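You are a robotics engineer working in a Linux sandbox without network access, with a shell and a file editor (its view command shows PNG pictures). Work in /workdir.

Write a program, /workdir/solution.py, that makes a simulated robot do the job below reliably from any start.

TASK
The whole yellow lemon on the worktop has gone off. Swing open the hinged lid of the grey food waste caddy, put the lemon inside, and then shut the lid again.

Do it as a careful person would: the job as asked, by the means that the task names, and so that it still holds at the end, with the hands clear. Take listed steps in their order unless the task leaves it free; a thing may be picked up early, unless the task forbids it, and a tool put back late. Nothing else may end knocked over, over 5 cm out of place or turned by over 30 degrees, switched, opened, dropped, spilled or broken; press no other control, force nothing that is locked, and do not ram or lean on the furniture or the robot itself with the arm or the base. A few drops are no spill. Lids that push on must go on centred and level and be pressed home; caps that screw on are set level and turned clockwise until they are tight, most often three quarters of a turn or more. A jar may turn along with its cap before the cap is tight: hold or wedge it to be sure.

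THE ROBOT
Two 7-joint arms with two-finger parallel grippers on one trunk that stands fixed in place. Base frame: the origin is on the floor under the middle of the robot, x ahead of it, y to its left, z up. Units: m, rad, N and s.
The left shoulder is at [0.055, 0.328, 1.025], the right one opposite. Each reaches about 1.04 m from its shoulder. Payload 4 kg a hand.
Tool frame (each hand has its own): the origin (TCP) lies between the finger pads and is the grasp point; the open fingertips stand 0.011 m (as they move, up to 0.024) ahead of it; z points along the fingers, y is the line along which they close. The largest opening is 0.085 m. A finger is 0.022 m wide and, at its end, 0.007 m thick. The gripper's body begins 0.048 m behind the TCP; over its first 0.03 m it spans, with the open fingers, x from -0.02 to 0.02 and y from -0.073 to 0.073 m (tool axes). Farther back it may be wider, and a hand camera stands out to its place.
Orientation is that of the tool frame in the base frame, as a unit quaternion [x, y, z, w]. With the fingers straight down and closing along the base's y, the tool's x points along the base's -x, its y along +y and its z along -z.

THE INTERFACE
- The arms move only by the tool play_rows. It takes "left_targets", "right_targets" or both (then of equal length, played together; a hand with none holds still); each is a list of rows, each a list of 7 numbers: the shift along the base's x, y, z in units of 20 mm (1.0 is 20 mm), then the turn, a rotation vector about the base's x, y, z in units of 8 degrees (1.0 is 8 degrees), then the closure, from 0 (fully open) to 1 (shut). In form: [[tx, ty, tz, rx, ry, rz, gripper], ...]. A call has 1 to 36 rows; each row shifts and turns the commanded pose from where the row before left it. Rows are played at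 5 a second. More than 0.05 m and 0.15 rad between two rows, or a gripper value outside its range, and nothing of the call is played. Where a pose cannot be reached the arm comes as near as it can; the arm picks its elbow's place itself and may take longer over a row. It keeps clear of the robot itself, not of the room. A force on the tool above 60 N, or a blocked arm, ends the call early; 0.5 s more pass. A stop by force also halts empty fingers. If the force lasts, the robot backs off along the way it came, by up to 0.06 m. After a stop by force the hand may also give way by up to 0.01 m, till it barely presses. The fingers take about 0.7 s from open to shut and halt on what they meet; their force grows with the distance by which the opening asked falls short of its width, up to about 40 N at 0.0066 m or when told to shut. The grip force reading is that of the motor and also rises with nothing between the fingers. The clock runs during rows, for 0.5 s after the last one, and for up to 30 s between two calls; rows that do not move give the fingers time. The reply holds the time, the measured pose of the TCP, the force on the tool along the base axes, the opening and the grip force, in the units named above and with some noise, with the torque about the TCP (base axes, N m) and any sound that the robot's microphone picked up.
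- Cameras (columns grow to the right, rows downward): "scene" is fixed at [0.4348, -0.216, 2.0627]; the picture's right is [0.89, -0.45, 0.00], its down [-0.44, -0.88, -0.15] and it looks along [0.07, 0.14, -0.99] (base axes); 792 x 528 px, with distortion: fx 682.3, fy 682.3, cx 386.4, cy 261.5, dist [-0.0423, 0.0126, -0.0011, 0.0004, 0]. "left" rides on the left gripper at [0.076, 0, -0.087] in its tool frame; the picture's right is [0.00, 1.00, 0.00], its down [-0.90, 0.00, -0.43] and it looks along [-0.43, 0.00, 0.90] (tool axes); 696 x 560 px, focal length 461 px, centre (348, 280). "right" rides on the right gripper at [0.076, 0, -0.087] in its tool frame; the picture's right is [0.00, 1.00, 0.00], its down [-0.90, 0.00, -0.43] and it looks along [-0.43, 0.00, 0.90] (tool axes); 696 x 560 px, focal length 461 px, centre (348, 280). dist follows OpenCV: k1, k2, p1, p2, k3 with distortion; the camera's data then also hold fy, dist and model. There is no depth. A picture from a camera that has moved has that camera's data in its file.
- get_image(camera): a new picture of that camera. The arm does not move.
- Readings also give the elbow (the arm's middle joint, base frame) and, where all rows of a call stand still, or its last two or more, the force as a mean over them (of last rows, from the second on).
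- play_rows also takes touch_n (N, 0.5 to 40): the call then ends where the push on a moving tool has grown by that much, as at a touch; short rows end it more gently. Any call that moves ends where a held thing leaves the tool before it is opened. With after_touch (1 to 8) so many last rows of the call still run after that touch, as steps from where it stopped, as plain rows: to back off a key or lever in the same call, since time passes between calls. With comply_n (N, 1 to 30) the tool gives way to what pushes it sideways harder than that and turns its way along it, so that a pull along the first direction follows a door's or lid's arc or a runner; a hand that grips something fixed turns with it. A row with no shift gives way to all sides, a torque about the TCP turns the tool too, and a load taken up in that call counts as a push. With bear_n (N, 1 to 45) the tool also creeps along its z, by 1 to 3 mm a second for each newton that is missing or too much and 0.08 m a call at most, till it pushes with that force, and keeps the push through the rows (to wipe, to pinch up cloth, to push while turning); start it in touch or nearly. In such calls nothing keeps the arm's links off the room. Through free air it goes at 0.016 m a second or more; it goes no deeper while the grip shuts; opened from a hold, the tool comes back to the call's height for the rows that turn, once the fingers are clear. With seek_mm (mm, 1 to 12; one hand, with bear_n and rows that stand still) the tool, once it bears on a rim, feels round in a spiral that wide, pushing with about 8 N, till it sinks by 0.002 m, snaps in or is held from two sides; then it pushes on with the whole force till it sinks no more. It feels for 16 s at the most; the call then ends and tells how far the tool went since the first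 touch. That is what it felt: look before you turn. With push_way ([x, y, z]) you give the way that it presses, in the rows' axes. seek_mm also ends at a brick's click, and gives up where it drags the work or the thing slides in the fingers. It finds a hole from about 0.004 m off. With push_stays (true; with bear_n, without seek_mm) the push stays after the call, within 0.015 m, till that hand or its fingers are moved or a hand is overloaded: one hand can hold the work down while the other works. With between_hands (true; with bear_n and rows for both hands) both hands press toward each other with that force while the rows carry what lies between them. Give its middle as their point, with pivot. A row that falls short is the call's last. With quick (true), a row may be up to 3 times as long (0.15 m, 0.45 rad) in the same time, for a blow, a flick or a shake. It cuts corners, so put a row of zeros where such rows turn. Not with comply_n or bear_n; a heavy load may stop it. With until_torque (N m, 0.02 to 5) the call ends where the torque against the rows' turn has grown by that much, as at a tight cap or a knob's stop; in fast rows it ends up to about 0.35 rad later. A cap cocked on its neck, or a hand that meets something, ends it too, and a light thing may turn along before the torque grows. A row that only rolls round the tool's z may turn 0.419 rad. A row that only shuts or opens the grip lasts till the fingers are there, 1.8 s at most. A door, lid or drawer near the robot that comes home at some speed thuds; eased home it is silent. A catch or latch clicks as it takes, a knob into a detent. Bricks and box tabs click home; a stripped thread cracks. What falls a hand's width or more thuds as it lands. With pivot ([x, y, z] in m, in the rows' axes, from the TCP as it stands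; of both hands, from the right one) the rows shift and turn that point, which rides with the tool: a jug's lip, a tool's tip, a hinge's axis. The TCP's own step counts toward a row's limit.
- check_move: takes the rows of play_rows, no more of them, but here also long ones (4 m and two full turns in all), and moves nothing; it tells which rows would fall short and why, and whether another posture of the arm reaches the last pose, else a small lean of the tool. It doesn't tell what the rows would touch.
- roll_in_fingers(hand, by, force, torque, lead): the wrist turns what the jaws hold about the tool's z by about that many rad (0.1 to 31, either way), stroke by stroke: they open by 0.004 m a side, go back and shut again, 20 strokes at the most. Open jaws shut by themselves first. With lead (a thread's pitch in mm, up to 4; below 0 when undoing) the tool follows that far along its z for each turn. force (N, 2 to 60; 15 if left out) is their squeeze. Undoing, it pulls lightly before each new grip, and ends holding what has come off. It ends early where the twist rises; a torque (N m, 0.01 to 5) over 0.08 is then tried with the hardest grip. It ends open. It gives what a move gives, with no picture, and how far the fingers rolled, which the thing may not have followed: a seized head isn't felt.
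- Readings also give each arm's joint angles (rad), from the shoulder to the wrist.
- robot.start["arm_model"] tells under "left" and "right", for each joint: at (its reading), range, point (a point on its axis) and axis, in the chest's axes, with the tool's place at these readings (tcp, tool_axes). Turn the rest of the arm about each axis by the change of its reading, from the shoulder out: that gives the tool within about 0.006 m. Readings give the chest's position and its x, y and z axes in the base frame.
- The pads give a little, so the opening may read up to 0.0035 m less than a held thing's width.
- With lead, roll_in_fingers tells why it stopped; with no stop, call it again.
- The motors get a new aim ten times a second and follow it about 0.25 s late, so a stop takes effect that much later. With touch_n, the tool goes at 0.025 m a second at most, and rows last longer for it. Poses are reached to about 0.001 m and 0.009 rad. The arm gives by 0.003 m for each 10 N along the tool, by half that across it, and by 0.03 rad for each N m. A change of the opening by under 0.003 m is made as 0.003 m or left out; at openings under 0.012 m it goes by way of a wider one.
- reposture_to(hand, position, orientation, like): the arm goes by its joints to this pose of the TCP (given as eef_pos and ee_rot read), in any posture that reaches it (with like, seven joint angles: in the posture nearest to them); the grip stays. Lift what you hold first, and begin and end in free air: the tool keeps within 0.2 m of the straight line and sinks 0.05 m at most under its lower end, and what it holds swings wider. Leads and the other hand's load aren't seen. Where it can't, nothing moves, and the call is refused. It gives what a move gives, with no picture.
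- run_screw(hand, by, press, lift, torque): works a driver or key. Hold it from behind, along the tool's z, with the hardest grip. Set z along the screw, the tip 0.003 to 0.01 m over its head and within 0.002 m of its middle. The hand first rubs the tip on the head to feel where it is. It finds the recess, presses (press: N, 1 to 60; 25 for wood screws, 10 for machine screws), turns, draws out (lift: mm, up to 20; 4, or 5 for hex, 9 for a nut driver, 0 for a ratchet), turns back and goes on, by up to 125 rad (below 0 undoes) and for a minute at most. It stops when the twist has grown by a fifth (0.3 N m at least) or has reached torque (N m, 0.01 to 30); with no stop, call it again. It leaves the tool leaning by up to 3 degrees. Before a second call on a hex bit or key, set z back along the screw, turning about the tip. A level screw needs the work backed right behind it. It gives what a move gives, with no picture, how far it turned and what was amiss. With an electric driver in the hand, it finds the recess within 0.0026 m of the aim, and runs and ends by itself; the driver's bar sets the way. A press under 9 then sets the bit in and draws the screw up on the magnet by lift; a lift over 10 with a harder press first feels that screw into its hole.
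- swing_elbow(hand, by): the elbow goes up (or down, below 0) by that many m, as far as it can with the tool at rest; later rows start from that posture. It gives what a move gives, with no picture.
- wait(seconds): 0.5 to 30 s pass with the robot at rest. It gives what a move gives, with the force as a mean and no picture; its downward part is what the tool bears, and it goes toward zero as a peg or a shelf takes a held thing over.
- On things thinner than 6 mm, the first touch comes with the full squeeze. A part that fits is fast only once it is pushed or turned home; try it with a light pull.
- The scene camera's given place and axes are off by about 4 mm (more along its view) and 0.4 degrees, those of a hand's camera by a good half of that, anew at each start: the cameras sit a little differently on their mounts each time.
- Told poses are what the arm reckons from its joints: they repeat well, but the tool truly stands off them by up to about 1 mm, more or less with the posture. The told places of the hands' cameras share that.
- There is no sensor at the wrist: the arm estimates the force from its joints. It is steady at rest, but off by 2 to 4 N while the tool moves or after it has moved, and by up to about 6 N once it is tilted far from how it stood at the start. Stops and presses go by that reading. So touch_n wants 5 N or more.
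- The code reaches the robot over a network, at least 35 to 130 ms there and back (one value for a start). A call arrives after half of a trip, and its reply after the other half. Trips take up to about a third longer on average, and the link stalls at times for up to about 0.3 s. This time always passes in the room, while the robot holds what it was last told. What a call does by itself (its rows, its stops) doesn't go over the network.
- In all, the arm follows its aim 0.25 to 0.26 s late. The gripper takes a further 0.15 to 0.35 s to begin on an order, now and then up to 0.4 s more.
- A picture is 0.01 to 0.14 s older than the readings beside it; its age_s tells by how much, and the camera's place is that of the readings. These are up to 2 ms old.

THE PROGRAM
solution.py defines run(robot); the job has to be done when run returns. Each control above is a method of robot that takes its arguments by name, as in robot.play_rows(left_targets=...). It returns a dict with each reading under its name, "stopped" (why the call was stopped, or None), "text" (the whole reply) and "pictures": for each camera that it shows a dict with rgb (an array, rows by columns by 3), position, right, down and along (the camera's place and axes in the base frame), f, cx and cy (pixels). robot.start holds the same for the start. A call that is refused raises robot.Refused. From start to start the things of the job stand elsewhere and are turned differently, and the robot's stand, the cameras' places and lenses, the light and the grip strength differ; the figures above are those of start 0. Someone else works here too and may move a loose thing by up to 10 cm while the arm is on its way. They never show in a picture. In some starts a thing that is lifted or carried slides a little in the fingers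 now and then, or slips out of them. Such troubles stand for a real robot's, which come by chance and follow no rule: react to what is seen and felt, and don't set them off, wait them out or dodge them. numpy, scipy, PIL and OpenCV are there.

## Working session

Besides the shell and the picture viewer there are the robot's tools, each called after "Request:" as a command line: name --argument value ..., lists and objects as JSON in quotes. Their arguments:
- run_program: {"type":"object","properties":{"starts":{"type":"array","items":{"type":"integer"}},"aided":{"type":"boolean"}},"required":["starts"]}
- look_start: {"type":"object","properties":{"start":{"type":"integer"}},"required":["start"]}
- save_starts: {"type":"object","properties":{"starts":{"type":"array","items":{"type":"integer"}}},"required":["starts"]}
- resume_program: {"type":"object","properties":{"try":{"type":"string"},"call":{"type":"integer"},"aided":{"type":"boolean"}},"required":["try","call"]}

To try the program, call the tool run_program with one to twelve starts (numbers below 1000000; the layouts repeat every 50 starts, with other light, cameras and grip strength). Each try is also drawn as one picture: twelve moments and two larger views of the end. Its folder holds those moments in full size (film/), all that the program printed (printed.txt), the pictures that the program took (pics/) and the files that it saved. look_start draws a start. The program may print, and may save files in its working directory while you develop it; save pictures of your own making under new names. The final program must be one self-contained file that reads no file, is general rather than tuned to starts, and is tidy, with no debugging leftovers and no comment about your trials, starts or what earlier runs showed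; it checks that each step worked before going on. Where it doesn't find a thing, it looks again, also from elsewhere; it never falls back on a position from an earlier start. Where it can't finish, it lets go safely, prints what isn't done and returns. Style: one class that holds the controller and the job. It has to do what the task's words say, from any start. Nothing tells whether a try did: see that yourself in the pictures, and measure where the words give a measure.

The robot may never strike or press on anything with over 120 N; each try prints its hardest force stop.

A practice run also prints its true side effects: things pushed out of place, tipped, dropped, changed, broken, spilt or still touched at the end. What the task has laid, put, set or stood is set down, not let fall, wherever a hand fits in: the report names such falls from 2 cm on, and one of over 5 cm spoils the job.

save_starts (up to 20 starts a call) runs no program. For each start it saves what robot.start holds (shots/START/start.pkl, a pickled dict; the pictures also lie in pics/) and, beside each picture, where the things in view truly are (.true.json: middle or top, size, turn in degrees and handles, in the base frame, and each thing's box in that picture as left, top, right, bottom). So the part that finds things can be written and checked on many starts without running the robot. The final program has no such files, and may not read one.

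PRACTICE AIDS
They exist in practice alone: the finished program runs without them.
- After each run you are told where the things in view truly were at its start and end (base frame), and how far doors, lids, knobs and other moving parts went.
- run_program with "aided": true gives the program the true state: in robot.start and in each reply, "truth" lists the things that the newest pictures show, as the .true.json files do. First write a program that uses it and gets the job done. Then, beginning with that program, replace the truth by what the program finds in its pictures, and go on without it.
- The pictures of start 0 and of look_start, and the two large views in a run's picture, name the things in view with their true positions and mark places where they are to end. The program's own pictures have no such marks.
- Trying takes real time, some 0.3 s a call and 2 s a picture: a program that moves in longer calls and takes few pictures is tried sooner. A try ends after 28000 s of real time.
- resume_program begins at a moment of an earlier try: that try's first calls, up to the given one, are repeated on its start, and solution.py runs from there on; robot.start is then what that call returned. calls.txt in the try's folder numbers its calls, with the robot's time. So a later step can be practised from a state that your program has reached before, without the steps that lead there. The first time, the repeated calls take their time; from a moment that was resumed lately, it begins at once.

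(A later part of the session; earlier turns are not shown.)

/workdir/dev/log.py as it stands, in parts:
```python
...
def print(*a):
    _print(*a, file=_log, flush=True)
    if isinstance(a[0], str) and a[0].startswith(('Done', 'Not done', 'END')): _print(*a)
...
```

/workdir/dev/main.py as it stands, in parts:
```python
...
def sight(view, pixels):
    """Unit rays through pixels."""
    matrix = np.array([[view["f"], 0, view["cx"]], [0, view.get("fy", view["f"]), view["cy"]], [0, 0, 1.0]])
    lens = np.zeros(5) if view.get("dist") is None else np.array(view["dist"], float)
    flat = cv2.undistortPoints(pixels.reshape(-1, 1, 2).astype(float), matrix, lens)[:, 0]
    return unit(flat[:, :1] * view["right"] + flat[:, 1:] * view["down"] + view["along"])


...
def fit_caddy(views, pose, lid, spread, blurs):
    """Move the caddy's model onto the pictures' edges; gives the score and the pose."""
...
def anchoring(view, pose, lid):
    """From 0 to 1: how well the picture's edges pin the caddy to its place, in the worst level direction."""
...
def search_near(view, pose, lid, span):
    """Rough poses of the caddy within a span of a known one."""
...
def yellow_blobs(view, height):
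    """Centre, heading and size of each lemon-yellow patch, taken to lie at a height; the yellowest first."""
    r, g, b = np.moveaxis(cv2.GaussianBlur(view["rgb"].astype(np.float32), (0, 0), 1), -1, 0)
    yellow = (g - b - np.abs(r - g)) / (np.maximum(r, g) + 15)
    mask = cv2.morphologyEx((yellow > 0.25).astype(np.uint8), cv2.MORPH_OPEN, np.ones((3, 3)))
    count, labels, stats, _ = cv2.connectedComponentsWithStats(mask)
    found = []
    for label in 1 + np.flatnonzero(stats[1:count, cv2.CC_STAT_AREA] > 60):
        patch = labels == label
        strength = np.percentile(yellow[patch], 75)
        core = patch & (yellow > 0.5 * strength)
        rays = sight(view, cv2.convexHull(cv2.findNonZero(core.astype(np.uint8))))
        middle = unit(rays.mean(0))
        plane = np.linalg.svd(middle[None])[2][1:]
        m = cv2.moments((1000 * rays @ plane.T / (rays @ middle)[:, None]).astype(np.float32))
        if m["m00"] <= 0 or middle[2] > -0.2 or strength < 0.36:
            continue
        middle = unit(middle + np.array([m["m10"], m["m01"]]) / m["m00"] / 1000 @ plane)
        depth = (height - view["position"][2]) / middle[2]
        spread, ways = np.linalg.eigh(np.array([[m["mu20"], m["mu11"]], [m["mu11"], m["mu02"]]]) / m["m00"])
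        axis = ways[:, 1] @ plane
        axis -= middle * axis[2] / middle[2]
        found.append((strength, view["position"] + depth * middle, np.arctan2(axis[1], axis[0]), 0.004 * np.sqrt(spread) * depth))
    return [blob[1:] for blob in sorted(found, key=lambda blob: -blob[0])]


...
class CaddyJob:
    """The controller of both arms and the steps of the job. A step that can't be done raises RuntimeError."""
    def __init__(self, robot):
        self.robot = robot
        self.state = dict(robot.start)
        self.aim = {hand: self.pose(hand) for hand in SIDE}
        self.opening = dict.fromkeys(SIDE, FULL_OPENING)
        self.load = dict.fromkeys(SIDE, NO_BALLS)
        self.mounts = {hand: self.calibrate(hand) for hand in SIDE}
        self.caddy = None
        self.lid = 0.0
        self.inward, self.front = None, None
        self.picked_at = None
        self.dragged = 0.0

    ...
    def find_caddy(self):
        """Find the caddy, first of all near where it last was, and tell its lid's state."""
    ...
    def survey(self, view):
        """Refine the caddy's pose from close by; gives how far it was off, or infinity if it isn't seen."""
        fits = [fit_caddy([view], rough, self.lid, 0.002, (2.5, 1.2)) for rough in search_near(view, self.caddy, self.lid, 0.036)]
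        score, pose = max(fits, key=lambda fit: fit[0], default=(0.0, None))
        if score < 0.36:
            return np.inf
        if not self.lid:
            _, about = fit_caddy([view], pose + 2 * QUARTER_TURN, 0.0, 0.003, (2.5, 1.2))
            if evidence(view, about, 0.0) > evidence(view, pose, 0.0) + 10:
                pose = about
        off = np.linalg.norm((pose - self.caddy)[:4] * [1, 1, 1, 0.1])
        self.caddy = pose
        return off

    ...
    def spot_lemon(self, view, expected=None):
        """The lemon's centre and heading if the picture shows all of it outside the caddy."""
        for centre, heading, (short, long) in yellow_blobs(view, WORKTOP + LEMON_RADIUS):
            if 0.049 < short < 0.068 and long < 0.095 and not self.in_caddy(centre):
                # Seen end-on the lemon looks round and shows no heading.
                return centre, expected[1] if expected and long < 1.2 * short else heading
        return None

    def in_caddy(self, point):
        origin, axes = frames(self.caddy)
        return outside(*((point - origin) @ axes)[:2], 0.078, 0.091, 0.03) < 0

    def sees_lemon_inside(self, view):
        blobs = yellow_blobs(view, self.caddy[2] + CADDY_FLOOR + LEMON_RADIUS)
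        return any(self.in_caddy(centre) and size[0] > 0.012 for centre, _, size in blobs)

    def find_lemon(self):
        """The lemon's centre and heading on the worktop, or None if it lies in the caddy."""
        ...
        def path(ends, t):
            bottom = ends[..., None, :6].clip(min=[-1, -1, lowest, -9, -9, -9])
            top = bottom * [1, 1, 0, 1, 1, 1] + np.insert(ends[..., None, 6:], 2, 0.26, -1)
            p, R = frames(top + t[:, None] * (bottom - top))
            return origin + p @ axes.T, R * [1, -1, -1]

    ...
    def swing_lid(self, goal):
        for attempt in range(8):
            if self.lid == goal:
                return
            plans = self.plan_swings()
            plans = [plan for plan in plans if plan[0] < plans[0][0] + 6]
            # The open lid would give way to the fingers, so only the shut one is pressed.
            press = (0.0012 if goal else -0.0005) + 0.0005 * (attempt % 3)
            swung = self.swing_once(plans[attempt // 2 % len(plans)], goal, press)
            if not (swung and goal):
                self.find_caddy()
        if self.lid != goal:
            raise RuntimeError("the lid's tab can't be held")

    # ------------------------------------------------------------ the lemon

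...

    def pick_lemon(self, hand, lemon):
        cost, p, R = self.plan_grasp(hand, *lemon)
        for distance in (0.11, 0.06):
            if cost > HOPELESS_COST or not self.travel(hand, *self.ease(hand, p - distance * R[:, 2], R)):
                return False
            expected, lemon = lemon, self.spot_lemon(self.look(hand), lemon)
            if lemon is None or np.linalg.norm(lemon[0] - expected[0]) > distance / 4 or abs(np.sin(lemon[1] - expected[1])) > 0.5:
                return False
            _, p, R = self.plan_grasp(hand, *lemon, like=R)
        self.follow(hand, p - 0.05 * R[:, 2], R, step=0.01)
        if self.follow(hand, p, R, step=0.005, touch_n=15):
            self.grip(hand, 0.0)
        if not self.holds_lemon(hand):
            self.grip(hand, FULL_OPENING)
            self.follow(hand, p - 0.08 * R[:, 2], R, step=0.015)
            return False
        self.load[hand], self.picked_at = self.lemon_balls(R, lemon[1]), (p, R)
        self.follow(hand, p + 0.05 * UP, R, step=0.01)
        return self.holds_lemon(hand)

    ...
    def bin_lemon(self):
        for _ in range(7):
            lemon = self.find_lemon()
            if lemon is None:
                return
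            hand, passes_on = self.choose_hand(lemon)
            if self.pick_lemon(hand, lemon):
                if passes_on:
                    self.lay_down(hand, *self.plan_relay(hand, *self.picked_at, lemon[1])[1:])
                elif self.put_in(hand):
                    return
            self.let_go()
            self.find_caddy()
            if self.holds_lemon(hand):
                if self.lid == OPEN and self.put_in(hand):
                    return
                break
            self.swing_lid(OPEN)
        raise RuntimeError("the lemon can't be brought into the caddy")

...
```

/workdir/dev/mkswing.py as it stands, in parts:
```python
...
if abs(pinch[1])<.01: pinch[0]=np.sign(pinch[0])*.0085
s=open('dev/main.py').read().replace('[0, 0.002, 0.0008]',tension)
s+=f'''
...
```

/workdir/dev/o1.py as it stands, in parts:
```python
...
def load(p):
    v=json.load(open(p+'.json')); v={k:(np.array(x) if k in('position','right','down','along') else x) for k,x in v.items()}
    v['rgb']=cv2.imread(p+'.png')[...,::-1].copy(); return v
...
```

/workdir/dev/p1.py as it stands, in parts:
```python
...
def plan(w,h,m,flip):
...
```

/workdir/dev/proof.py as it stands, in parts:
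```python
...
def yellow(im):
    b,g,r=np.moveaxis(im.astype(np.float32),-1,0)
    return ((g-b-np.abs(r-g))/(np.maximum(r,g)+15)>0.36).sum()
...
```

View /workdir/dev/z.png

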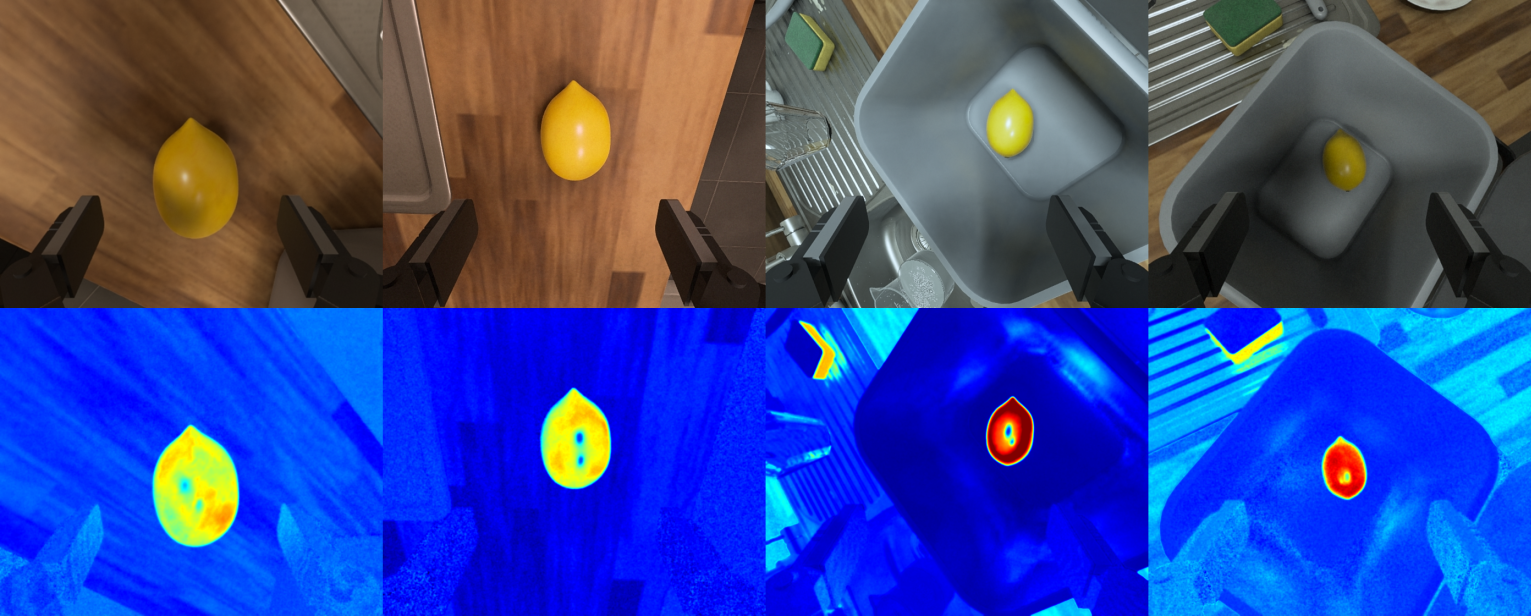

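```bash
cd /workdir && python - <<'EOF'
p='dev/main.py'; s=open(p).read()
def rep(a,b):
    global s
    assert s.count(a)==1,(a,s.count(a)); s=s.replace(a,b)
rep('''    mask = cv2.morphologyEx((yellow > 0.25).astype(np.uint8), cv2.MORPH_OPEN, np.ones((3, 3)))
''','''    # The light and the camera's colour cast set how yellow the yellowest thing gets.
    level = max(0.14, 0.45 * cv2.blur(yellow, (5, 5)).max())
    mask = cv2.morphologyEx((yellow > level).astype(np.uint8), cv2.MORPH_OPEN, np.ones((3, 3)))
''')
rep('''        strength = np.percentile(yellow[patch], 75)
        core = patch & (yellow > 0.5 * strength)
        rays = sight(view, cv2.convexHull(cv2.findNonZero(core.astype(np.uint8))))
''','''        strength, hull = np.percentile(yellow[patch], 75), cv2.convexHull(cv2.findNonZero(patch.astype(np.uint8)))
        rays = sight(view, hull)
''')
rep('''middle[2] > -0.2 or strength < 0.36:''','''middle[2] > -0.2 or strength < level + 0.1 or patch.sum() < 0.6 * cv2.contourArea(hull):''')
rep('''each lemon-yellow patch''','''each solid lemon-yellow patch''')
open(p,'w').write(s)
EOF
cat > dev/g4.py <<'EOF'
import sys,pickle,glob; sys.path.insert(0,'dev'); import numpy as np, cv2
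import main as new, main_v13 as old
from multiprocessing import Pool
CASTS=[(1,1,1),(1.07,1,.9),(1.05,.95,1.05),(.93,1,1.1),(.95,1.05,.95)]
def one(p):
    O=[]
    try: W=pickle.load(open(p,'rb'))
    except Exception: return O
    for i,w in enumerate(W):
        why='scene' if w['camera']=='scene' else w.get('why')
        if 'lemon' not in w['truth'] or 'food waste caddy' not in w['truth'] or why not in('scene','pick_lemon','put_in','reach_tab'): continue
        if why=='reach_tab' and i%7: continue
        v=w['view']; t=np.array(w['truth']['lemon']['centre']); c=w['truth']['food waste caddy']
        T=np.array([*c['centre'][:2],.9,np.radians(c['yaw']-90),0,0])
        if t[2]>.945: continue
        for k,g in enumerate(CASTS):
            u=dict(v,rgb=(v['rgb']*np.array(g,np.float32)).clip(0,255).astype(np.uint8)); row=[]
            for m in (old,new):
                j=m.CaddyJob.__new__(m.CaddyJob); j.caddy=T
                B=m.yellow_blobs(u,.929); keep=m.yellow_blobs; m.yellow_blobs=lambda *a:B
                l=j.spot_lemon(u); ins=j.sees_lemon_inside(u); m.yellow_blobs=keep
                row.append((np.linalg.norm((l[0]-t)[:2]) if l else -1,ins,l[1] if l else 0))
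            O.append((p[5:-10],i,why,k,bool(j.in_caddy(t)),w['lid']>0,row))
    return O
if __name__=='__main__':
    ps={p.split('start')[1]:p for p in sorted(glob.glob('runs/0[2-5]*/views.pkl'))}
    with Pool(2) as P: O=sum(P.map(one,list(ps.values()),1),[])
    pickle.dump(O,open('/tmp/g4.pkl','wb'))
    for why in ('scene','pick_lemon','put_in','reach_tab'):
        for k in range(len(CASTS)):
            S=[o for o in O if o[2]==why and o[3]==k]; out=[o for o in S if not o[4]]; ins=[o for o in S if o[4]]; t=''
            for m in (0,1):
                e=np.array([o[6][m][0] for o in out]); f=e[(e>=0)&(e<.03)]
                t+=' | found %d/%d err med %.1f p98 %.1f false %d inside %d/%d false-inside %d'%(len(f),len(out),1000*np.median(f) if len(f) else 0,1000*np.percentile(f,98) if len(f) else 0,sum(o[6][m][0]>.03 for o in S),sum(o[6][m][1] for o in ins),len(ins),sum(o[6][m][1] for o in out))
            print(why,k,t)
EOF
time OMP_NUM_THREADS=1 python dev/g4.py
```

```text
scene 0  | found 167/172 err med 7.3 p98 13.6 false 0 inside 3/55 false-inside 0 | found 167/172 err med 7.3 p98 13.6 false 0 inside 3/55 false-inside 0
scene 1  | found 167/172 err med 7.2 p98 13.5 false 0 inside 3/55 false-inside 0 | found 167/172 err med 7.2 p98 13.5 false 0 inside 3/55 false-inside 0
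scene 2  | found 136/172 err med 7.5 p98 13.3 false 0 inside 3/55 false-inside 0 | found 167/172 err med 7.3 p98 13.2 false 0 inside 3/55 false-inside 0
scene 3  | found 167/172 err med 7.2 p98 13.4 false 0 inside 3/55 false-inside 0 | found 167/172 err med 7.3 p98 13.5 false 0 inside 3/55 false-inside 0
scene 4  | found 150/172 err med 7.6 p98 13.4 false 2 inside 3/55 false-inside 0 | found 163/172 err med 7.4 p98 13.5 false 0 inside 3/55 false-inside 0
pick_lemon 0  | found 151/151 err med 2.9 p98 5.1 false 0 inside 0/0 false-inside 0 | found 151/151 err med 2.9 p98 5.2 false 0 inside 0/0 false-inside 0
pick_lemon 1  | found 145/151 err med 2.7 p98 5.3 false 0 inside 0/0 false-inside 0 | found 151/151 err med 2.8 p98 5.3 false 0 inside 0/0 false-inside 0
pick_lemon 2  | found 124/151 err med 2.6 p98 4.5 false 0 inside 0/0 false-inside 0 | found 147/151 err med 2.8 p98 5.0 false 0 inside 0/0 false-inside 0
pick_lemon 3  | found 151/151 err med 2.9 p98 5.0 false 0 inside 0/0 false-inside 0 | found 151/151 err med 2.9 p98 5.1 false 0 inside 0/0 false-inside 0
pick_lemon 4  | found 142/151 err med 3.0 p98 4.9 false 0 inside 0/0 false-inside 0 | found 151/151 err med 2.9 p98 5.1 false 0 inside 0/0 false-inside 0
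put_in 0  | found 0/0 err med 0.0 p98 0.0 false 0 inside 61/61 false-inside 0 | found 0/0 err med 0.0 p98 0.0 false 0 inside 61/61 false-inside 0
put_in 1  | found 0/0 err med 0.0 p98 0.0 false 0 inside 60/61 false-inside 0 | found 0/0 err med 0.0 p98 0.0 false 0 inside 61/61 false-inside 0
put_in 2  | found 0/0 err med 0.0 p98 0.0 false 0 inside 48/61 false-inside 0 | found 0/0 err med 0.0 p98 0.0 false 0 inside 61/61 false-inside 0
put_in 3  | found 0/0 err med 0.0 p98 0.0 false 0 inside 61/61 false-inside 0 | found 0/0 err med 0.0 p98 0.0 false 0 inside 61/61 false-inside 0
put_in 4  | found 0/0 err med 0.0 p98 0.0 false 0 inside 61/61 false-inside 0 | found 0/0 err med 0.0 p98 0.0 false 0 inside 61/61 false-inside 0
reach_tab 0  | found 0/7 err med 0.0 p98 0.0 false 0 inside 6/34 false-inside 0 | found 0/7 err med 0.0 p98 0.0 false 0 inside 6/34 false-inside 0
reach_tab 1  | found 0/7 err med 0.0 p98 0.0 false 0 inside 6/34 false-inside 0 | found 0/7 err med 0.0 p98 0.0 false 1 inside 6/34 false-inside 0
reach_tab 2  | found 0/7 err med 0.0 p98 0.0 false 0 inside 6/34 false-inside 0 | found 0/7 err med 0.0 p98 0.0 false 0 inside 6/34 false-inside 0
reach_tab 3  | found 0/7 err med 0.0 p98 0.0 false 0 inside 6/34 false-inside 0 | found 0/7 err med 0.0 p98 0.0 false 0 inside 6/34 false-inside 0
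reach_tab 4  | found 0/7 err med 0.0 p98 0.0 false 0 inside 6/34 false-inside 0 | found 0/7 err med 0.0 p98 0.0 false 0 inside 6/34 false-inside 0
real	0m25.782s
user	0m40.111s
sys	0m9.815s
```

```bash
cd /workdir && python - <<'EOF'
import pickle
for o in pickle.load(open('/tmp/g4.pkl','rb')):
    if o[6][1][0]>.03: print(o)
EOF
cat > dev/g5.py <<'EOF'
# survey: scores of true fits and of false ones (prior displaced)
import sys,pickle,glob; sys.path.insert(0,'dev'); from o1 import *
from multiprocessing import Pool
def best(v,P,lid):
    fits=[fit_caddy([v],r,lid,.002,(2.5,1.2)) for r in search_near(v,P,lid,.036)]
    return max(fits,key=lambda f:f[0],default=(0.,None))
def one(p):
    O=[]; rng=np.random.default_rng(len(p))
    W=pickle.load(open(p,'rb')); last=None
    for i,w in enumerate(W):
        why=w.get('why'); first=why!=last; last=why
        if why not in('reach_tab','swing_once','put_in') or not first or 'food waste caddy' not in w['truth']: continue
        c=w['truth']['food waste caddy']; T=np.array([*c['centre'][:2],.9,np.radians(c['yaw']-90),0,0]); lid=w['lid']; v=dict(w['view'])
        s,P=fit_caddy([v],T,lid,.002,(2.5,1.2))
        a=rng.uniform(0,7); d=rng.uniform(.055,.1); Q=T+np.array([d*np.cos(a),d*np.sin(a),0,rng.uniform(-.2,.2),0,0])
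        f,F=best(v,Q,lid)
        O.append((p[5:-10],i,why,lid>0,s,anchoring(v,P,lid),f,anchoring(v,F,lid) if F is not None else 0,np.linalg.norm((F-T)[:2]) if F is not None else 1,np.linalg.norm((F-Q)[:4]*[1,1,1,.1]) if F is not None else 1))
    return O
if __name__=='__main__':
    ps={p.split('start')[1]:p for p in sorted(glob.glob('runs/0[3-5]*/views.pkl')) if int(p[5:8])>=33}
    with Pool(2) as P: O=sum(P.map(one,list(ps.values()),1),[])
    pickle.dump(O,open('/tmp/g5.pkl','wb'))
    f=lambda S:[(o[0],*o[1:4],*[round(float(x),3) for x in o[4:]]) for o in S]
    print(len(O)); print('weakest true',*f(sorted(O,key=lambda o:o[4])[:10]),sep='\n  ')
    print('weakest anchoring',*f(sorted(O,key=lambda o:o[5])[:6]),sep='\n  ')
    F=[o for o in O if o[8]>.012 and o[9]<.045]; print(len(F),'false accepted by distance; score percentiles',np.percentile([o[6] for o in F],[50,75,90,97,100]))
    print(*f(sorted(F,key=lambda o:-o[6])[:10]),sep='\n')
EOF
time OMP_NUM_THREADS=1 python dev/g5.py
```

```text
('054_start27', 14, 'reach_tab', 1, True, np.True_, [(-1, False, 0), (np.float64(0.3189750276284632), False, np.float64(-1.0316168738967695))])
210
weakest true
  ('054_start7', 1, 'reach_tab', False, 0.384, 0.348, 0.384, 0.35, 0.001, 0.056)
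  ('054_start27', 7, 'swing_once', np.True_, 0.397, 0.353, 0.143, 0.124, 0.094, 0.031)
  ('046_start57', 1, 'reach_tab', False, 0.399, 0.362, 0.224, 0.143, 0.022, 0.056)
  ('046_start57', 17, 'swing_once', False, 0.406, 0.355, 0.202, 0.06, 0.061, 0.04)
  ('054_start20', 7, 'swing_once', np.True_, 0.407, 0.362, 0.147, 0.09, 0.05, 0.042)
  ('036_start107', 1, 'reach_tab', False, 0.412, 0.359, 0.202, 0.088, 0.047, 0.048)
  ('054_start7', 12, 'swing_once', np.True_, 0.412, 0.407, 0.116, 0.086, 0.047, 0.049)
  ('036_start207', 8, 'swing_once', np.True_, 0.418, 0.424, 0.403, 0.399, 0.001, 0.065)
  ('033_start138', 1, 'reach_tab', False, 0.426, 0.397, 0.21, 0.111, 0.024, 0.053)
  ('054_start7', 18, 'reach_tab', np.True_, 0.427, 0.439, 0.176, 0.103, 0.074, 0.024)
weakest anchoring
  ('055_start2', 26, 'swing_once', False, 0.471, 0.334, 0.172, 0.071, 0.113, 0.038)
  ('036_start207', 12, 'put_in', np.True_, 0.521, 0.335, 0.163, 0.135, 0.033, 0.042)
  ('055_start30', 1, 'reach_tab', False, 0.463, 0.344, 0.219, 0.059, 0.03, 0.042)
  ('054_start7', 1, 'reach_tab', False, 0.384, 0.348, 0.384, 0.35, 0.001, 0.056)
  ('054_start27', 7, 'swing_once', np.True_, 0.397, 0.353, 0.143, 0.124, 0.094, 0.031)
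  ('055_start2', 1, 'reach_tab', False, 0.471, 0.353, 0.501, 0.35, 0.001, 0.055)
102 false accepted by distance; score percentiles [0.238 0.274 0.334 0.378 0.408]
('038_start23', 8, 'put_in', np.True_, 0.525, 0.437, 0.408, 0.341, 0.076, 0.017)
('053_start314', 12, 'put_in', np.True_, 0.537, 0.504, 0.39, 0.164, 0.063, 0.01)
('054_start47', 11, 'put_in', np.True_, 0.491, 0.397, 0.38, 0.141, 0.029, 0.037)
('033_start146', 12, 'put_in', np.True_, 0.526, 0.422, 0.378, 0.102, 0.037, 0.044)
('055_start38', 13, 'reach_tab', np.True_, 0.551, 0.441, 0.376, 0.267, 0.057, 0.039)
('036_start78', 8, 'put_in', np.True_, 0.545, 0.473, 0.365, 0.13, 0.032, 0.044)
('054_start26', 7, 'swing_once', np.True_, 0.575, 0.573, 0.357, 0.132, 0.051, 0.041)
('054_start97', 11, 'put_in', np.True_, 0.495, 0.395, 0.346, 0.117, 0.038, 0.03)
('054_start22', 16, 'put_in', np.True_, 0.566, 0.524, 0.341, 0.068, 0.043, 0.035)
('036_start88', 8, 'put_in', np.True_, 0.526, 0.498, 0.337, 0.086, 0.032, 0.04)
real	1m0.727s
user	1m48.147s
sys	0m10.025s
```

```bash
cd /workdir && python - <<'EOF'
import pickle
O=pickle.load(open('/tmp/g5.pkl','rb')); F=[o for o in O if o[8]>.012 and o[9]<.045]
print(sum(o[6]>.36 for o in F),sum(o[6]>.3 and o[7]>.2 for o in F),sum(o[6]>.28 and o[7]>.22 for o in F))
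EOF
cat > dev/g6.py <<'EOF'
# confirm: anchoring of true fits in the close looks
import sys,pickle,glob; sys.path.insert(0,'dev'); from o1 import *
from multiprocessing import Pool
def one(p):
    O=[]; W=pickle.load(open(p,'rb')); n=0
    for i,w in enumerate(W):
        n=n+1 if w.get('why')=='reach_tab' else 0
        if n<2 or 'food waste caddy' not in w['truth']: continue
        c=w['truth']['food waste caddy']; v=dict(w['view'])
        if np.linalg.norm(w['caddy'][:2]-c['centre'][:2])>.008: continue
        P=fit_caddy([v],w['caddy'],w['lid'],.0005,(1.2,))[1]
        O.append((p[5:-10],i,n,bool(w['lid']>0),round(float(anchoring(v,P,w['lid'])),3)))
    return O
if __name__=='__main__':
    ps={p.split('start')[1]:p for p in sorted(glob.glob('runs/0[3-5]*/views.pkl')) if int(p[5:8])>=33}
    with Pool(2) as P: O=sum(P.map(one,list(ps.values()),1),[])
    print(len(O),*sorted(O,key=lambda o:o[4])[:12],sep='\n')
EOF
OMP_NUM_THREADS=1 python dev/g6.py
```

```text
6 3 3
304
('038_start23', 2, 2, False, 0.138)
('055_start21', 29, 5, True, 0.183)
('055_start21', 17, 5, True, 0.184)
('055_start21', 23, 5, True, 0.184)
('055_start21', 35, 5, True, 0.209)
('055_start21', 16, 4, True, 0.218)
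('055_start2', 24, 5, True, 0.219)
('054_start22', 2, 2, False, 0.233)
('055_start38', 18, 6, True, 0.234)
('055_start21', 5, 5, False, 0.237)
('055_start16', 12, 5, False, 0.246)
('055_start2', 5, 5, False, 0.252)
```

```bash
cd /workdir && python - <<'EOF'
p='dev/main.py'; s=open(p).read()
def rep(a,b):
    global s
    assert s.count(a)==1,(a,s.count(a)); s=s.replace(a,b)
rep('''        self.picked_at = None
''','''        self.sighted, self.picked_at = None, None
''')
rep('''        if score < 0.36:
''','''        if score < 0.3 or anchoring(view, pose, self.lid) < 0.22:
''')
rep('''    def pick_lemon(self, hand, lemon):
''','''    def pick_lemon(self, hand, lemon):
        """Look from close by, grip and lift; a lemon that lies otherwise than thought is noted for the next plan."""
''')
rep('''abs(np.sin(lemon[1] - expected[1])) > 0.5:
                return False
''','''abs(np.sin(lemon[1] - expected[1])) > 0.5:
                self.sighted = lemon
                return False
''')
rep('''            lemon = self.find_lemon()
            if lemon is None:
''','''            lemon, self.sighted = self.sighted or self.find_lemon(), None
            if lemon is None:
''')
rep('''            self.find_caddy()
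            while steps:
''','''            self.find_caddy()
            # The open lid may hide the lemon from the scene camera.
            self.sighted = self.find_lemon()
            while steps:
''')
open(p,'w').write(s)
EOF
time OMP_NUM_THREADS=1 python dev/kin.py 0 50 real
```

```text
17 L17 lemon caddy [ 0.64 -0.15]  -12 lemon [0.62 0.31]   {'l hand follow<set_down<put_in<bin_lemon': -7, 'l hand grip<set_down<put_in<bin_lemon': -7}
18 L18 lemon caddy [ 0.61 -0.2 ]  -75 lemon [0.71 0.09]   {'l hand follow<set_down<put_in<bin_lemon': -7, 'l hand grip<set_down<put_in<bin_lemon': -7}
26 L26 lemon caddy [ 0.69 -0.22]    4 lemon [0.59 0.04]   {'l hand follow<set_down<put_in<bin_lemon': -7, 'l hand grip<set_down<put_in<bin_lemon': -7}
31 L31 caddy caddy [0.75 0.06]   67 lemon [0.78 0.4 ] Not done: open the lid, put the lemon inside, shut the lid (the lid's tab can't be held). {'reach follow<reach_tab<swing_once<swing_lid': 7, 'reach follow<back_off<swing_once<swing_lid': 7} 
47 L47 caddy caddy [ 0.58 -0.46]   -4 lemon [ 0.56 -0.04]   {'r fore follow<set_down<put_in<bin_lemon': -5, 'r fore grip<set_down<put_in<bin_lemon': -5}
runs 50 not done 1 with hits 4
real	4m25.081s
user	6m59.570s
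sys	1m30.572s
```

```bash
cd /workdir && cat > dev/late.py <<'EOF'

_Base = Logged
class Logged(_Base):
    first = True
    def find_lemon(s):
        if s.first:
            s.first = False; return None
        return super().find_lemon()
EOF
cat dev/main.py dev/log.py dev/late.py > solution.py
```

```text
(no output)
```

Request:
run_program --starts '[444]' --aided true

```text
start 444: the program ran to its end; ended at 204 s after 77 calls; force stops 0; side effects: none; picture: runs/058_start444/film.png
truly, at the start (base frame, m): food waste caddy lid middle [0.613, -0.05, 1.095], turned to -0.0 degrees (shut 0.0, open 108.0); lemon middle [0.618, 0.213, 0.928]; food waste caddy middle [0.613, -0.049, 0.994], turned -28.0 degrees; food waste caddy handle middle [0.658, 0.033, 1.053], turned to -94.0 degrees (shut -94.0, open 94.0)
truly, at the end (base frame, m): food waste caddy lid middle [0.617, -0.047, 1.095], turned to -0.0 degrees (shut 0.0, open 108.0); lemon middle [0.62, -0.051, 0.932]; food waste caddy middle [0.617, -0.046, 0.994], turned -29.0 degrees
truly, parts that move: food waste caddy lid turns from 0 (shut) to 108 (open) degrees: -0 at the start, -0 to 108 on the way, -0 at the end; food waste caddy handle turns from -94 (shut) to 94 (open) degrees: -94 at the start, -94 to -94 on the way, -94 at the end; pause button slides from 3 (shut) to 0 (open) mm: -0 at the start, -0 to -0 on the way, -0 at the end; spray rocker turns from 12 (shut) to 0 (open) degrees: 0 at the start, 0 to 0 on the way, 0 at the end; spray head slides from 0 (shut) to 150 (open) mm: -0 at the start, -0 to -0 on the way, -0 at the end; tap spout turns from -29 (shut) to 75 (open) degrees: -29.3 at the start, -29.3 to -29.3 on the way, -29.3 at the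 end; strainer knob slides from 0 (shut) to 4 (open) mm: 0 at the start, 0 to 0 on the way, 0 at the end
Done: the lemon lies in the caddy and the lid is shut.
END 204.3 cpu 24
```

```bash
cd /workdir && grep -E "lemon |CHOOSE|PICK|PUT" runs/058_start444/log.txt | cut -c1-130; for d in runs/04[6-9]*/ runs/05[0-5]*/ runs/03[3-8]*/; do f=$d/log.txt; [ -f $f ] && echo "$(basename $d | sed 's/.*start//') $(grep -m1 SWING $f | awk '{print $4}') $(grep -m1 PICK $f | awk '{print $3}')"; done | awk '$2==$3{print $1%50}' | sort -n | uniq | tr '\n' ' '; cat dev/main.py dev/log.py > solution.py
```

```text
 76.2 lemon (array([0.608, 0.222, 0.929]), -2.08) [0.618, 0.213, 0.928] 
 76.2 CHOOSE ('left', False)
 85.2 lemon (array([0.617, 0.214, 0.929]), -0.69) [0.618, 0.213, 0.928] 
 85.2 PICK left False 0.0853
 92.1 CHOOSE ('left', False)
105.4 lemon (array([0.619, 0.212, 0.929]), 2.45) [0.618, 0.213, 0.928] 
107.4 lemon (array([0.62 , 0.212, 0.929]), 2.45) [0.618, 0.213, 0.928] 
114.7 PICK left True 0.0527
142.8 PUT left True [0.621, -0.046, 0.932] true [ 0.62  -0.039] lid 108 xy err [-0. -1.] tab err(u,s,n) [-1.2  0.5  0.6]
Done: the lemon lies in the caddy and the lid is shut.
2 7 8 14 16 17 20 21 27 28 30 38 41 46 47 
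```

Request:
run_program --starts '[444,138,28,7,2,14,20,27,30,41,47,8]' --aided true

```text
start 444: the program ran to its end; ended at 188 s after 72 calls; force stops 0; side effects: none; picture: runs/059_start444/film.png
truly, at the start (base frame, m): food waste caddy lid middle [0.613, -0.05, 1.095], turned to -0.0 degrees (shut 0.0, open 108.0); lemon middle [0.618, 0.213, 0.928]; food waste caddy middle [0.613, -0.049, 0.994], turned -28.0 degrees; food waste caddy handle middle [0.658, 0.033, 1.053], turned to -94.0 degrees (shut -94.0, open 94.0)
truly, at the end (base frame, m): food waste caddy lid middle [0.616, -0.043, 1.095], turned to -0.0 degrees (shut 0.0, open 108.0); lemon middle [0.618, -0.041, 0.932]; food waste caddy middle [0.617, -0.043, 0.994], turned -28.0 degrees
truly, parts that move: food waste caddy lid turns from 0 (shut) to 108 (open) degrees: -0 at the start, -0 to 108 on the way, -0 at the end; food waste caddy handle turns from -94 (shut) to 94 (open) degrees: -94 at the start, -94 to -94 on the way, -94 at the end; pause button slides from 3 (shut) to 0 (open) mm: -0 at the start, -0 to -0 on the way, -0 at the end; spray rocker turns from 12 (shut) to 0 (open) degrees: 0 at the start, 0 to 0 on the way, 0 at the end; spray head slides from 0 (shut) to 150 (open) mm: -0 at the start, -0 to -0 on the way, -0 at the end; tap spout turns from -29 (shut) to 75 (open) degrees: -29.3 at the start, -29.3 to -29.3 on the way, -29.3 at the end; strainer knob slides from 0 (shut) to 4 (open) mm: 0 at the start, 0 to 0 on the way, 0 at the end
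Done: the lemon lies in the caddy and the lid is shut.
END 187.9 cpu 20

start 138: the program ran to its end; ended at 162 s after 67 calls; force stops 0; side effects: none; picture: runs/059_start138/film.png
truly, at the start (base frame, m): food waste caddy lid middle [0.672, -0.281, 1.095], turned to -0.0 degrees (shut 0.0, open 108.0); lemon middle [0.687, -0.048, 0.928]; food waste caddy middle [0.671, -0.28, 0.994], turned 37.0 degrees; food waste caddy handle middle [0.614, -0.205, 1.053], turned to -94.0 degrees (shut -94.0, open 94.0)
truly, at the end (base frame, m): food waste caddy lid middle [0.671, -0.276, 1.095], turned to -0.0 degrees (shut 0.0, open 108.0); food waste caddy middle [0.67, -0.275, 0.994], turned 38.0 degrees
truly, parts that move: food waste caddy lid turns from 0 (shut) to 108 (open) degrees: -0 at the start, -0 to 108 on the way, -0 at the end; food waste caddy handle turns from -94 (shut) to 94 (open) degrees: -94 at the start, -94 to -94 on the way, -94 at the end; spray rocker turns from 12 (shut) to 0 (open) degrees: 0 at the start, 0 to 0 on the way, 0 at the end; spray head slides from 0 (shut) to 150 (open) mm: -0 at the start, -0 to -0 on the way, -0 at the end; strainer knob slides from 0 (shut) to 4 (open) mm: 0 at the start, 0 to 0 on the way, 0 at the end
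Done: the lemon lies in the caddy and the lid is shut.
END 161.8 cpu 21

start 28: the program ran to its end; ended at 163 s after 68 calls; force stops 0; side effects: none; picture: runs/059_start28/film.png
truly, at the start (base frame, m): food waste caddy lid middle [0.667, -0.286, 1.095], turned to -0.0 degrees (shut 0.0, open 108.0); lemon middle [0.64, 0.354, 0.928]; food waste caddy middle [0.666, -0.286, 0.994], turned 116.0 degrees; food waste caddy handle middle [0.582, -0.327, 1.053], turned to -94.0 degrees (shut -94.0, open 94.0)
truly, at the end (base frame, m): food waste caddy lid middle [0.665, -0.285, 1.095], turned to -0.0 degrees (shut 0.0, open 108.0); lemon middle [0.658, -0.29, 0.932]; food waste caddy middle [0.664, -0.286, 0.994], turned 116.0 degrees
truly, parts that move: food waste caddy lid turns from 0 (shut) to 108 (open) degrees: -0 at the start, -0 to 108 on the way, -0 at the end; food waste caddy handle turns from -94 (shut) to 94 (open) degrees: -94 at the start, -94 to -94 on the way, -94 at the end; spray head slides from 0 (shut) to 150 (open) mm: -0 at the start, -0 to -0 on the way, -0 at the end; spray rocker turns from 12 (shut) to 0 (open) degrees: 0 at the start, 0 to 0 on the way, 0 at the end; pause button slides from 3 (shut) to 0 (open) mm: -0 at the start, -0 to -0 on the way, -0 at the end; toaster browning dial turns from 0 (shut) to 250 (open) degrees: 100 at the start, 100 to 100 on the way, 100 at the end; strainer knob slides from 0 (shut) to 4 (open) mm: 0 at the start, 0 to 0 on the way, 0 at the end
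Done: the lemon lies in the caddy and the lid is shut.
END 163.2 cpu 22

start 7: the program ran to its end; ended at 180 s after 75 calls; force stops 0; side effects: none; picture: runs/059_start7/film.png
truly, at the start (base frame, m): food waste caddy lid middle [0.424, -0.526, 1.096], turned to -0.0 degrees (shut 0.0, open 108.0); lemon middle [0.669, -0.226, 0.928]; food waste caddy middle [0.424, -0.527, 0.995], turned 144.0 degrees; food waste caddy handle middle [0.368, -0.602, 1.054], turned to -94.0 degrees (shut -94.0, open 94.0); sponge middle [0.414, -0.824, 0.914]; greasy plate middle [0.159, -1.036, 0.91], turned -135.0 degrees
truly, at the end (base frame, m): food waste caddy lid middle [0.421, -0.526, 1.096], turned to -0.0 degrees (shut 0.0, open 108.0); food waste caddy middle [0.422, -0.527, 0.995], turned 146.0 degrees; food waste caddy handle middle [0.368, -0.604, 1.054], turned to -94.0 degrees (shut -94.0, open 94.0)
truly, parts that move: food waste caddy lid turns from 0 (shut) to 108 (open) degrees: -0 at the start, -0 to 108 on the way, -0 at the end; food waste caddy handle turns from -94 (shut) to 94 (open) degrees: -94 at the start, -94 to -94 on the way, -94 at the end; pause button slides from 3 (shut) to 0 (open) mm: -0 at the start, -0 to -0 on the way, -0 at the end; spray rocker turns from 12 (shut) to 0 (open) degrees: 0 at the start, 0 to 0 on the way, 0 at the end; spray head slides from 0 (shut) to 150 (open) mm: -0 at the start, -0 to -0 on the way, -0 at the end; tap spout turns from -29 (shut) to 75 (open) degrees: -29.3 at the start, -29.3 to -29.3 on the way, -29.3 at the end
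Done: the lemon lies in the caddy and the lid is shut.
END 180.2 cpu 21

start 2: the program ran to its end; ended at 226 s after 92 calls; force stops 0; side effects: none; picture: runs/059_start2/film.png
truly, at the start (base frame, m): food waste caddy lid middle [0.649, 0.057, 1.095], turned to -0.0 degrees (shut 0.0, open 108.0); lemon middle [0.606, 0.3, 0.928]; food waste caddy middle [0.649, 0.058, 0.994], turned -3.0 degrees; food waste caddy handle middle [0.654, 0.152, 1.053], turned to -94.0 degrees (shut -94.0, open 94.0)
truly, at the end (base frame, m): food waste caddy lid middle [0.613, 0.139, 1.095], turned to -0.0 degrees (shut 0.0, open 108.0); lemon middle [0.566, 0.138, 0.932]; food waste caddy middle [0.613, 0.14, 0.994], turned -5.0 degrees
truly, parts that move: food waste caddy lid turns from 0 (shut) to 108 (open) degrees: -0 at the start, -0 to 108 on the way, -0 at the end; food waste caddy handle turns from -94 (shut) to 94 (open) degrees: -94 at the start, -94 to -94 on the way, -94 at the end; spray rocker turns from 12 (shut) to 0 (open) degrees: 0 at the start, 0 to 0 on the way, 0 at the end; spray head slides from 0 (shut) to 150 (open) mm: -0 at the start, -0 to -0 on the way, -0 at the end; pause button slides from 3 (shut) to 0 (open) mm: -0 at the start, -0 to -0 on the way, -0 at the end; strainer knob slides from 0 (shut) to 4 (open) mm: 0 at the start, 0 to 0 on the way, 0 at the end
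Done: the lemon lies in the caddy and the lid is shut.
END 226.4 cpu 29

start 14: the program ran to its end; ended at 161 s after 68 calls; force stops 0; side effects: none; picture: runs/059_start14/film.png
truly, at the start (base frame, m): food waste caddy lid middle [0.557, -0.277, 1.095], turned to -0.0 degrees (shut 0.0, open 108.0); lemon middle [0.528, 0.035, 0.928]; food waste caddy middle [0.557, -0.276, 0.994], turned -1.0 degrees; food waste caddy handle middle [0.558, -0.182, 1.053], turned to -94.0 degrees (shut -94.0, open 94.0)
truly, at the end (base frame, m): food waste caddy lid middle [0.557, -0.275, 1.095], turned to -0.0 degrees (shut 0.0, open 108.0); lemon middle [0.531, -0.267, 0.932]; food waste caddy middle [0.557, -0.274, 0.994], turned 0.0 degrees
truly, parts that move: food waste caddy lid turns from 0 (shut) to 108 (open) degrees: -0 at the start, -0 to 108 on the way, -0 at the end; food waste caddy handle turns from -94 (shut) to 94 (open) degrees: -94 at the start, -94 to -94 on the way, -94 at the end; spray rocker turns from 12 (shut) to 0 (open) degrees: 0 at the start, 0 to 0 on the way, 0 at the end
Done: the lemon lies in the caddy and the lid is shut.
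END 160.6 cpu 21

start 20: the program ran to its end; ended at 174 s after 72 calls; force stops 0; side effects: none; picture: runs/059_start20/film.png
truly, at the start (base frame, m): food waste caddy lid middle [0.654, -0.123, 1.095], turned to -0.0 degrees (shut 0.0, open 108.0); lemon middle [0.574, 0.077, 0.928]; food waste caddy middle [0.653, -0.122, 0.994], turned 41.0 degrees; food waste caddy handle middle [0.592, -0.051, 1.053], turned to -94.0 degrees (shut -94.0, open 94.0)
truly, at the end (base frame, m): food waste caddy lid middle [0.655, -0.126, 1.095], turned to -0.0 degrees (shut 0.0, open 108.0); lemon middle [0.65, -0.103, 0.932]
truly, parts that move: food waste caddy lid turns from 0 (shut) to 108 (open) degrees: -0 at the start, -0 to 108 on the way, -0 at the end; food waste caddy handle turns from -94 (shut) to 94 (open) degrees: -94 at the start, -94 to -94 on the way, -94 at the end; pause button slides from 3 (shut) to 0 (open) mm: -0 at the start, -0 to -0 on the way, -0 at the end; spray rocker turns from 12 (shut) to 0 (open) degrees: 0 at the start, 0 to 0 on the way, 0 at the end; spray head slides from 0 (shut) to 150 (open) mm: -0 at the start, -0 to -0 on the way, -0 at the end
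Done: the lemon lies in the caddy and the lid is shut.
END 173.9 cpu 20

start 27: the program ran to its end; ended at 207 s after 87 calls; force stops 0; side effects: none; picture: runs/059_start27/film.png
truly, at the start (base frame, m): food waste caddy lid middle [0.648, -0.355, 1.095], turned to -0.0 degrees (shut 0.0, open 108.0); lemon middle [0.706, 0.12, 0.928]; food waste caddy middle [0.648, -0.356, 0.994], turned 173.0 degrees; food waste caddy handle middle [0.637, -0.449, 1.053], turned to -94.0 degrees (shut -94.0, open 94.0)
truly, at the end (base frame, m): food waste caddy lid middle [0.708, -0.411, 1.095], turned to -0.0 degrees (shut 0.0, open 108.0); lemon middle [0.693, -0.398, 0.932]; food waste caddy middle [0.708, -0.412, 0.994], turned 168.0 degrees
truly, parts that move: food waste caddy lid turns from 0 (shut) to 108 (open) degrees: -0 at the start, -0 to 108 on the way, -0 at the end; food waste caddy handle turns from -94 (shut) to 94 (open) degrees: -94 at the start, -94 to -94 on the way, -94 at the end; spray rocker turns from 12 (shut) to 0 (open) degrees: 0 at the start, 0 to 0 on the way, 0 at the end; spray head slides from 0 (shut) to 150 (open) mm: -0 at the start, -0 to -0 on the way, -0 at the end; strainer knob slides from 0 (shut) to 4 (open) mm: 0 at the start, 0 to 0 on the way, 0 at the end
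Done: the lemon lies in the caddy and the lid is shut.
END 206.7 cpu 26

start 30: the program ran to its end; ended at 217 s after 88 calls; force stops 0; side effects: none; picture: runs/059_start30/film.png
truly, at the start (base frame, m): food waste caddy lid middle [0.64, -0.064, 1.095], turned to -0.0 degrees (shut 0.0, open 108.0); lemon middle [0.568, 0.283, 0.928]; food waste caddy middle [0.64, -0.063, 0.994], turned -2.0 degrees; food waste caddy handle middle [0.644, 0.031, 1.053], turned to -94.0 degrees (shut -94.0, open 94.0)
truly, at the end (base frame, m): food waste caddy lid middle [0.608, -0.02, 1.095], turned to -0.0 degrees (shut 0.0, open 108.0); lemon middle [0.594, -0.026, 0.932]; food waste caddy middle [0.608, -0.019, 0.994], turned -4.0 degrees
truly, parts that move: food waste caddy lid turns from 0 (shut) to 108 (open) degrees: -0 at the start, -0 to 108 on the way, -0 at the end; food waste caddy handle turns from -94 (shut) to 94 (open) degrees: -94 at the start, -94 to -94 on the way, -94 at the end; pause button slides from 3 (shut) to 0 (open) mm: -0 at the start, -0 to -0 on the way, -0 at the end; spray rocker turns from 12 (shut) to 0 (open) degrees: 0 at the start, 0 to 0 on the way, 0 at the end; spray head slides from 0 (shut) to 150 (open) mm: -0 at the start, -0 to -0 on the way, -0 at the end
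Done: the lemon lies in the caddy and the lid is shut.
END 217.0 cpu 26

start 41: the program ran to its end; ended at 144 s after 67 calls; force stops 0; side effects: none; picture: runs/059_start41/film.png
truly, at the start (base frame, m): food waste caddy lid middle [0.454, -0.555, 1.095], turned to -0.0 degrees (shut 0.0, open 108.0); lemon middle [0.532, -0.339, 0.928]; food waste caddy middle [0.455, -0.555, 0.994], turned -97.0 degrees; food waste caddy handle middle [0.548, -0.567, 1.053], turned to -94.0 degrees (shut -94.0, open 94.0); sponge middle [0.449, -0.859, 0.914]
truly, at the end (base frame, m): food waste caddy lid middle [0.456, -0.554, 1.095], turned to -0.0 degrees (shut 0.0, open 108.0); food waste caddy middle [0.457, -0.554, 0.994], turned -97.0 degrees; food waste caddy handle middle [0.55, -0.566, 1.053], turned to -94.0 degrees (shut -94.0, open 94.0); sponge middle [0.449, -0.859, 0.914]
truly, parts that move: food waste caddy lid turns from 0 (shut) to 108 (open) degrees: -0 at the start, -0 to 108 on the way, -0 at the end; food waste caddy handle turns from -94 (shut) to 94 (open) degrees: -94 at the start, -94 to -94 on the way, -94 at the end; pause button slides from 3 (shut) to 0 (open) mm: -0 at the start, -0 to -0 on the way, -0 at the end; spray rocker turns from 12 (shut) to 0 (open) degrees: 0 at the start, 0 to 0 on the way, 0 at the end; spray head slides from 0 (shut) to 150 (open) mm: -0 at the start, -0 to -0 on the way, -0 at the end; tap spout turns from -29 (shut) to 75 (open) degrees: -29.3 at the start, -29.3 to -29.3 on the way, -29.3 at the end
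Done: the lemon lies in the caddy and the lid is shut.
END 144.1 cpu 22

start 47: the program ran to its end; ended at 158 s after 68 calls; force stops 0; side effects: none; picture: runs/059_start47/film.png
truly, at the start (base frame, m): food waste caddy lid middle [0.541, -0.395, 1.095], turned to -0.0 degrees (shut 0.0, open 108.0); lemon middle [0.555, -0.042, 0.928]; food waste caddy middle [0.54, -0.395, 0.994], turned 95.0 degrees; food waste caddy handle middle [0.447, -0.403, 1.053], turned to -94.0 degrees (shut -94.0, open 94.0)
truly, at the end (base frame, m): food waste caddy lid middle [0.54, -0.397, 1.095], turned to -0.0 degrees (shut 0.0, open 108.0); food waste caddy middle [0.539, -0.397, 0.994], turned 95.0 degrees; food waste caddy handle middle [0.445, -0.405, 1.053], turned to -94.0 degrees (shut -94.0, open 94.0)
truly, parts that move: food waste caddy lid turns from 0 (shut) to 108 (open) degrees: -0 at the start, -0 to 108 on the way, -0 at the end; food waste caddy handle turns from -94 (shut) to 94 (open) degrees: -94 at the start, -94 to -94 on the way, -94 at the end
Done: the lemon lies in the caddy and the lid is shut.
END 158.0 cpu 22

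start 8: the program ran to its end; ended at 156 s after 68 calls; force stops 0; side effects: none; picture: runs/059_start8/film.png
truly, at the start (base frame, m): food waste caddy lid middle [0.678, -0.261, 1.095], turned to -0.0 degrees (shut 0.0, open 108.0); lemon middle [0.701, 0.103, 0.928]; food waste caddy middle [0.679, -0.261, 0.994], turned -70.0 degrees; food waste caddy handle middle [0.767, -0.23, 1.053], turned to -94.0 degrees (shut -94.0, open 94.0)
truly, at the end (base frame, m): food waste caddy lid middle [0.68, -0.26, 1.095], turned to -0.0 degrees (shut 0.0, open 108.0); lemon middle [0.667, -0.245, 0.932]
truly, parts that move: food waste caddy lid turns from 0 (shut) to 108 (open) degrees: -0 at the start, -0 to 108 on the way, -0 at the end; food waste caddy handle turns from -94 (shut) to 94 (open) degrees: -94 at the start, -94 to -94 on the way, -94 at the end; pause button slides from 3 (shut) to 0 (open) mm: -0 at the start, -0 to -0 on the way, -0 at the end; spray rocker turns from 12 (shut) to 0 (open) degrees: 0 at the start, 0 to 0 on the way, 0 at the end; spray head slides from 0 (shut) to 150 (open) mm: -0 at the start, -0 to -0 on the way, -0 at the end; strainer knob slides from 0 (shut) to 4 (open) mm: 0 at the start, 0 to 0 on the way, 0 at the end; tap spout turns from -29 (shut) to 75 (open) degrees: -29.3 at the start, -29.3 to -29.3 on the way, -29.3 at the end
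Done: the lemon lies in the caddy and the lid is shut.
END 155.8 cpu 21
```

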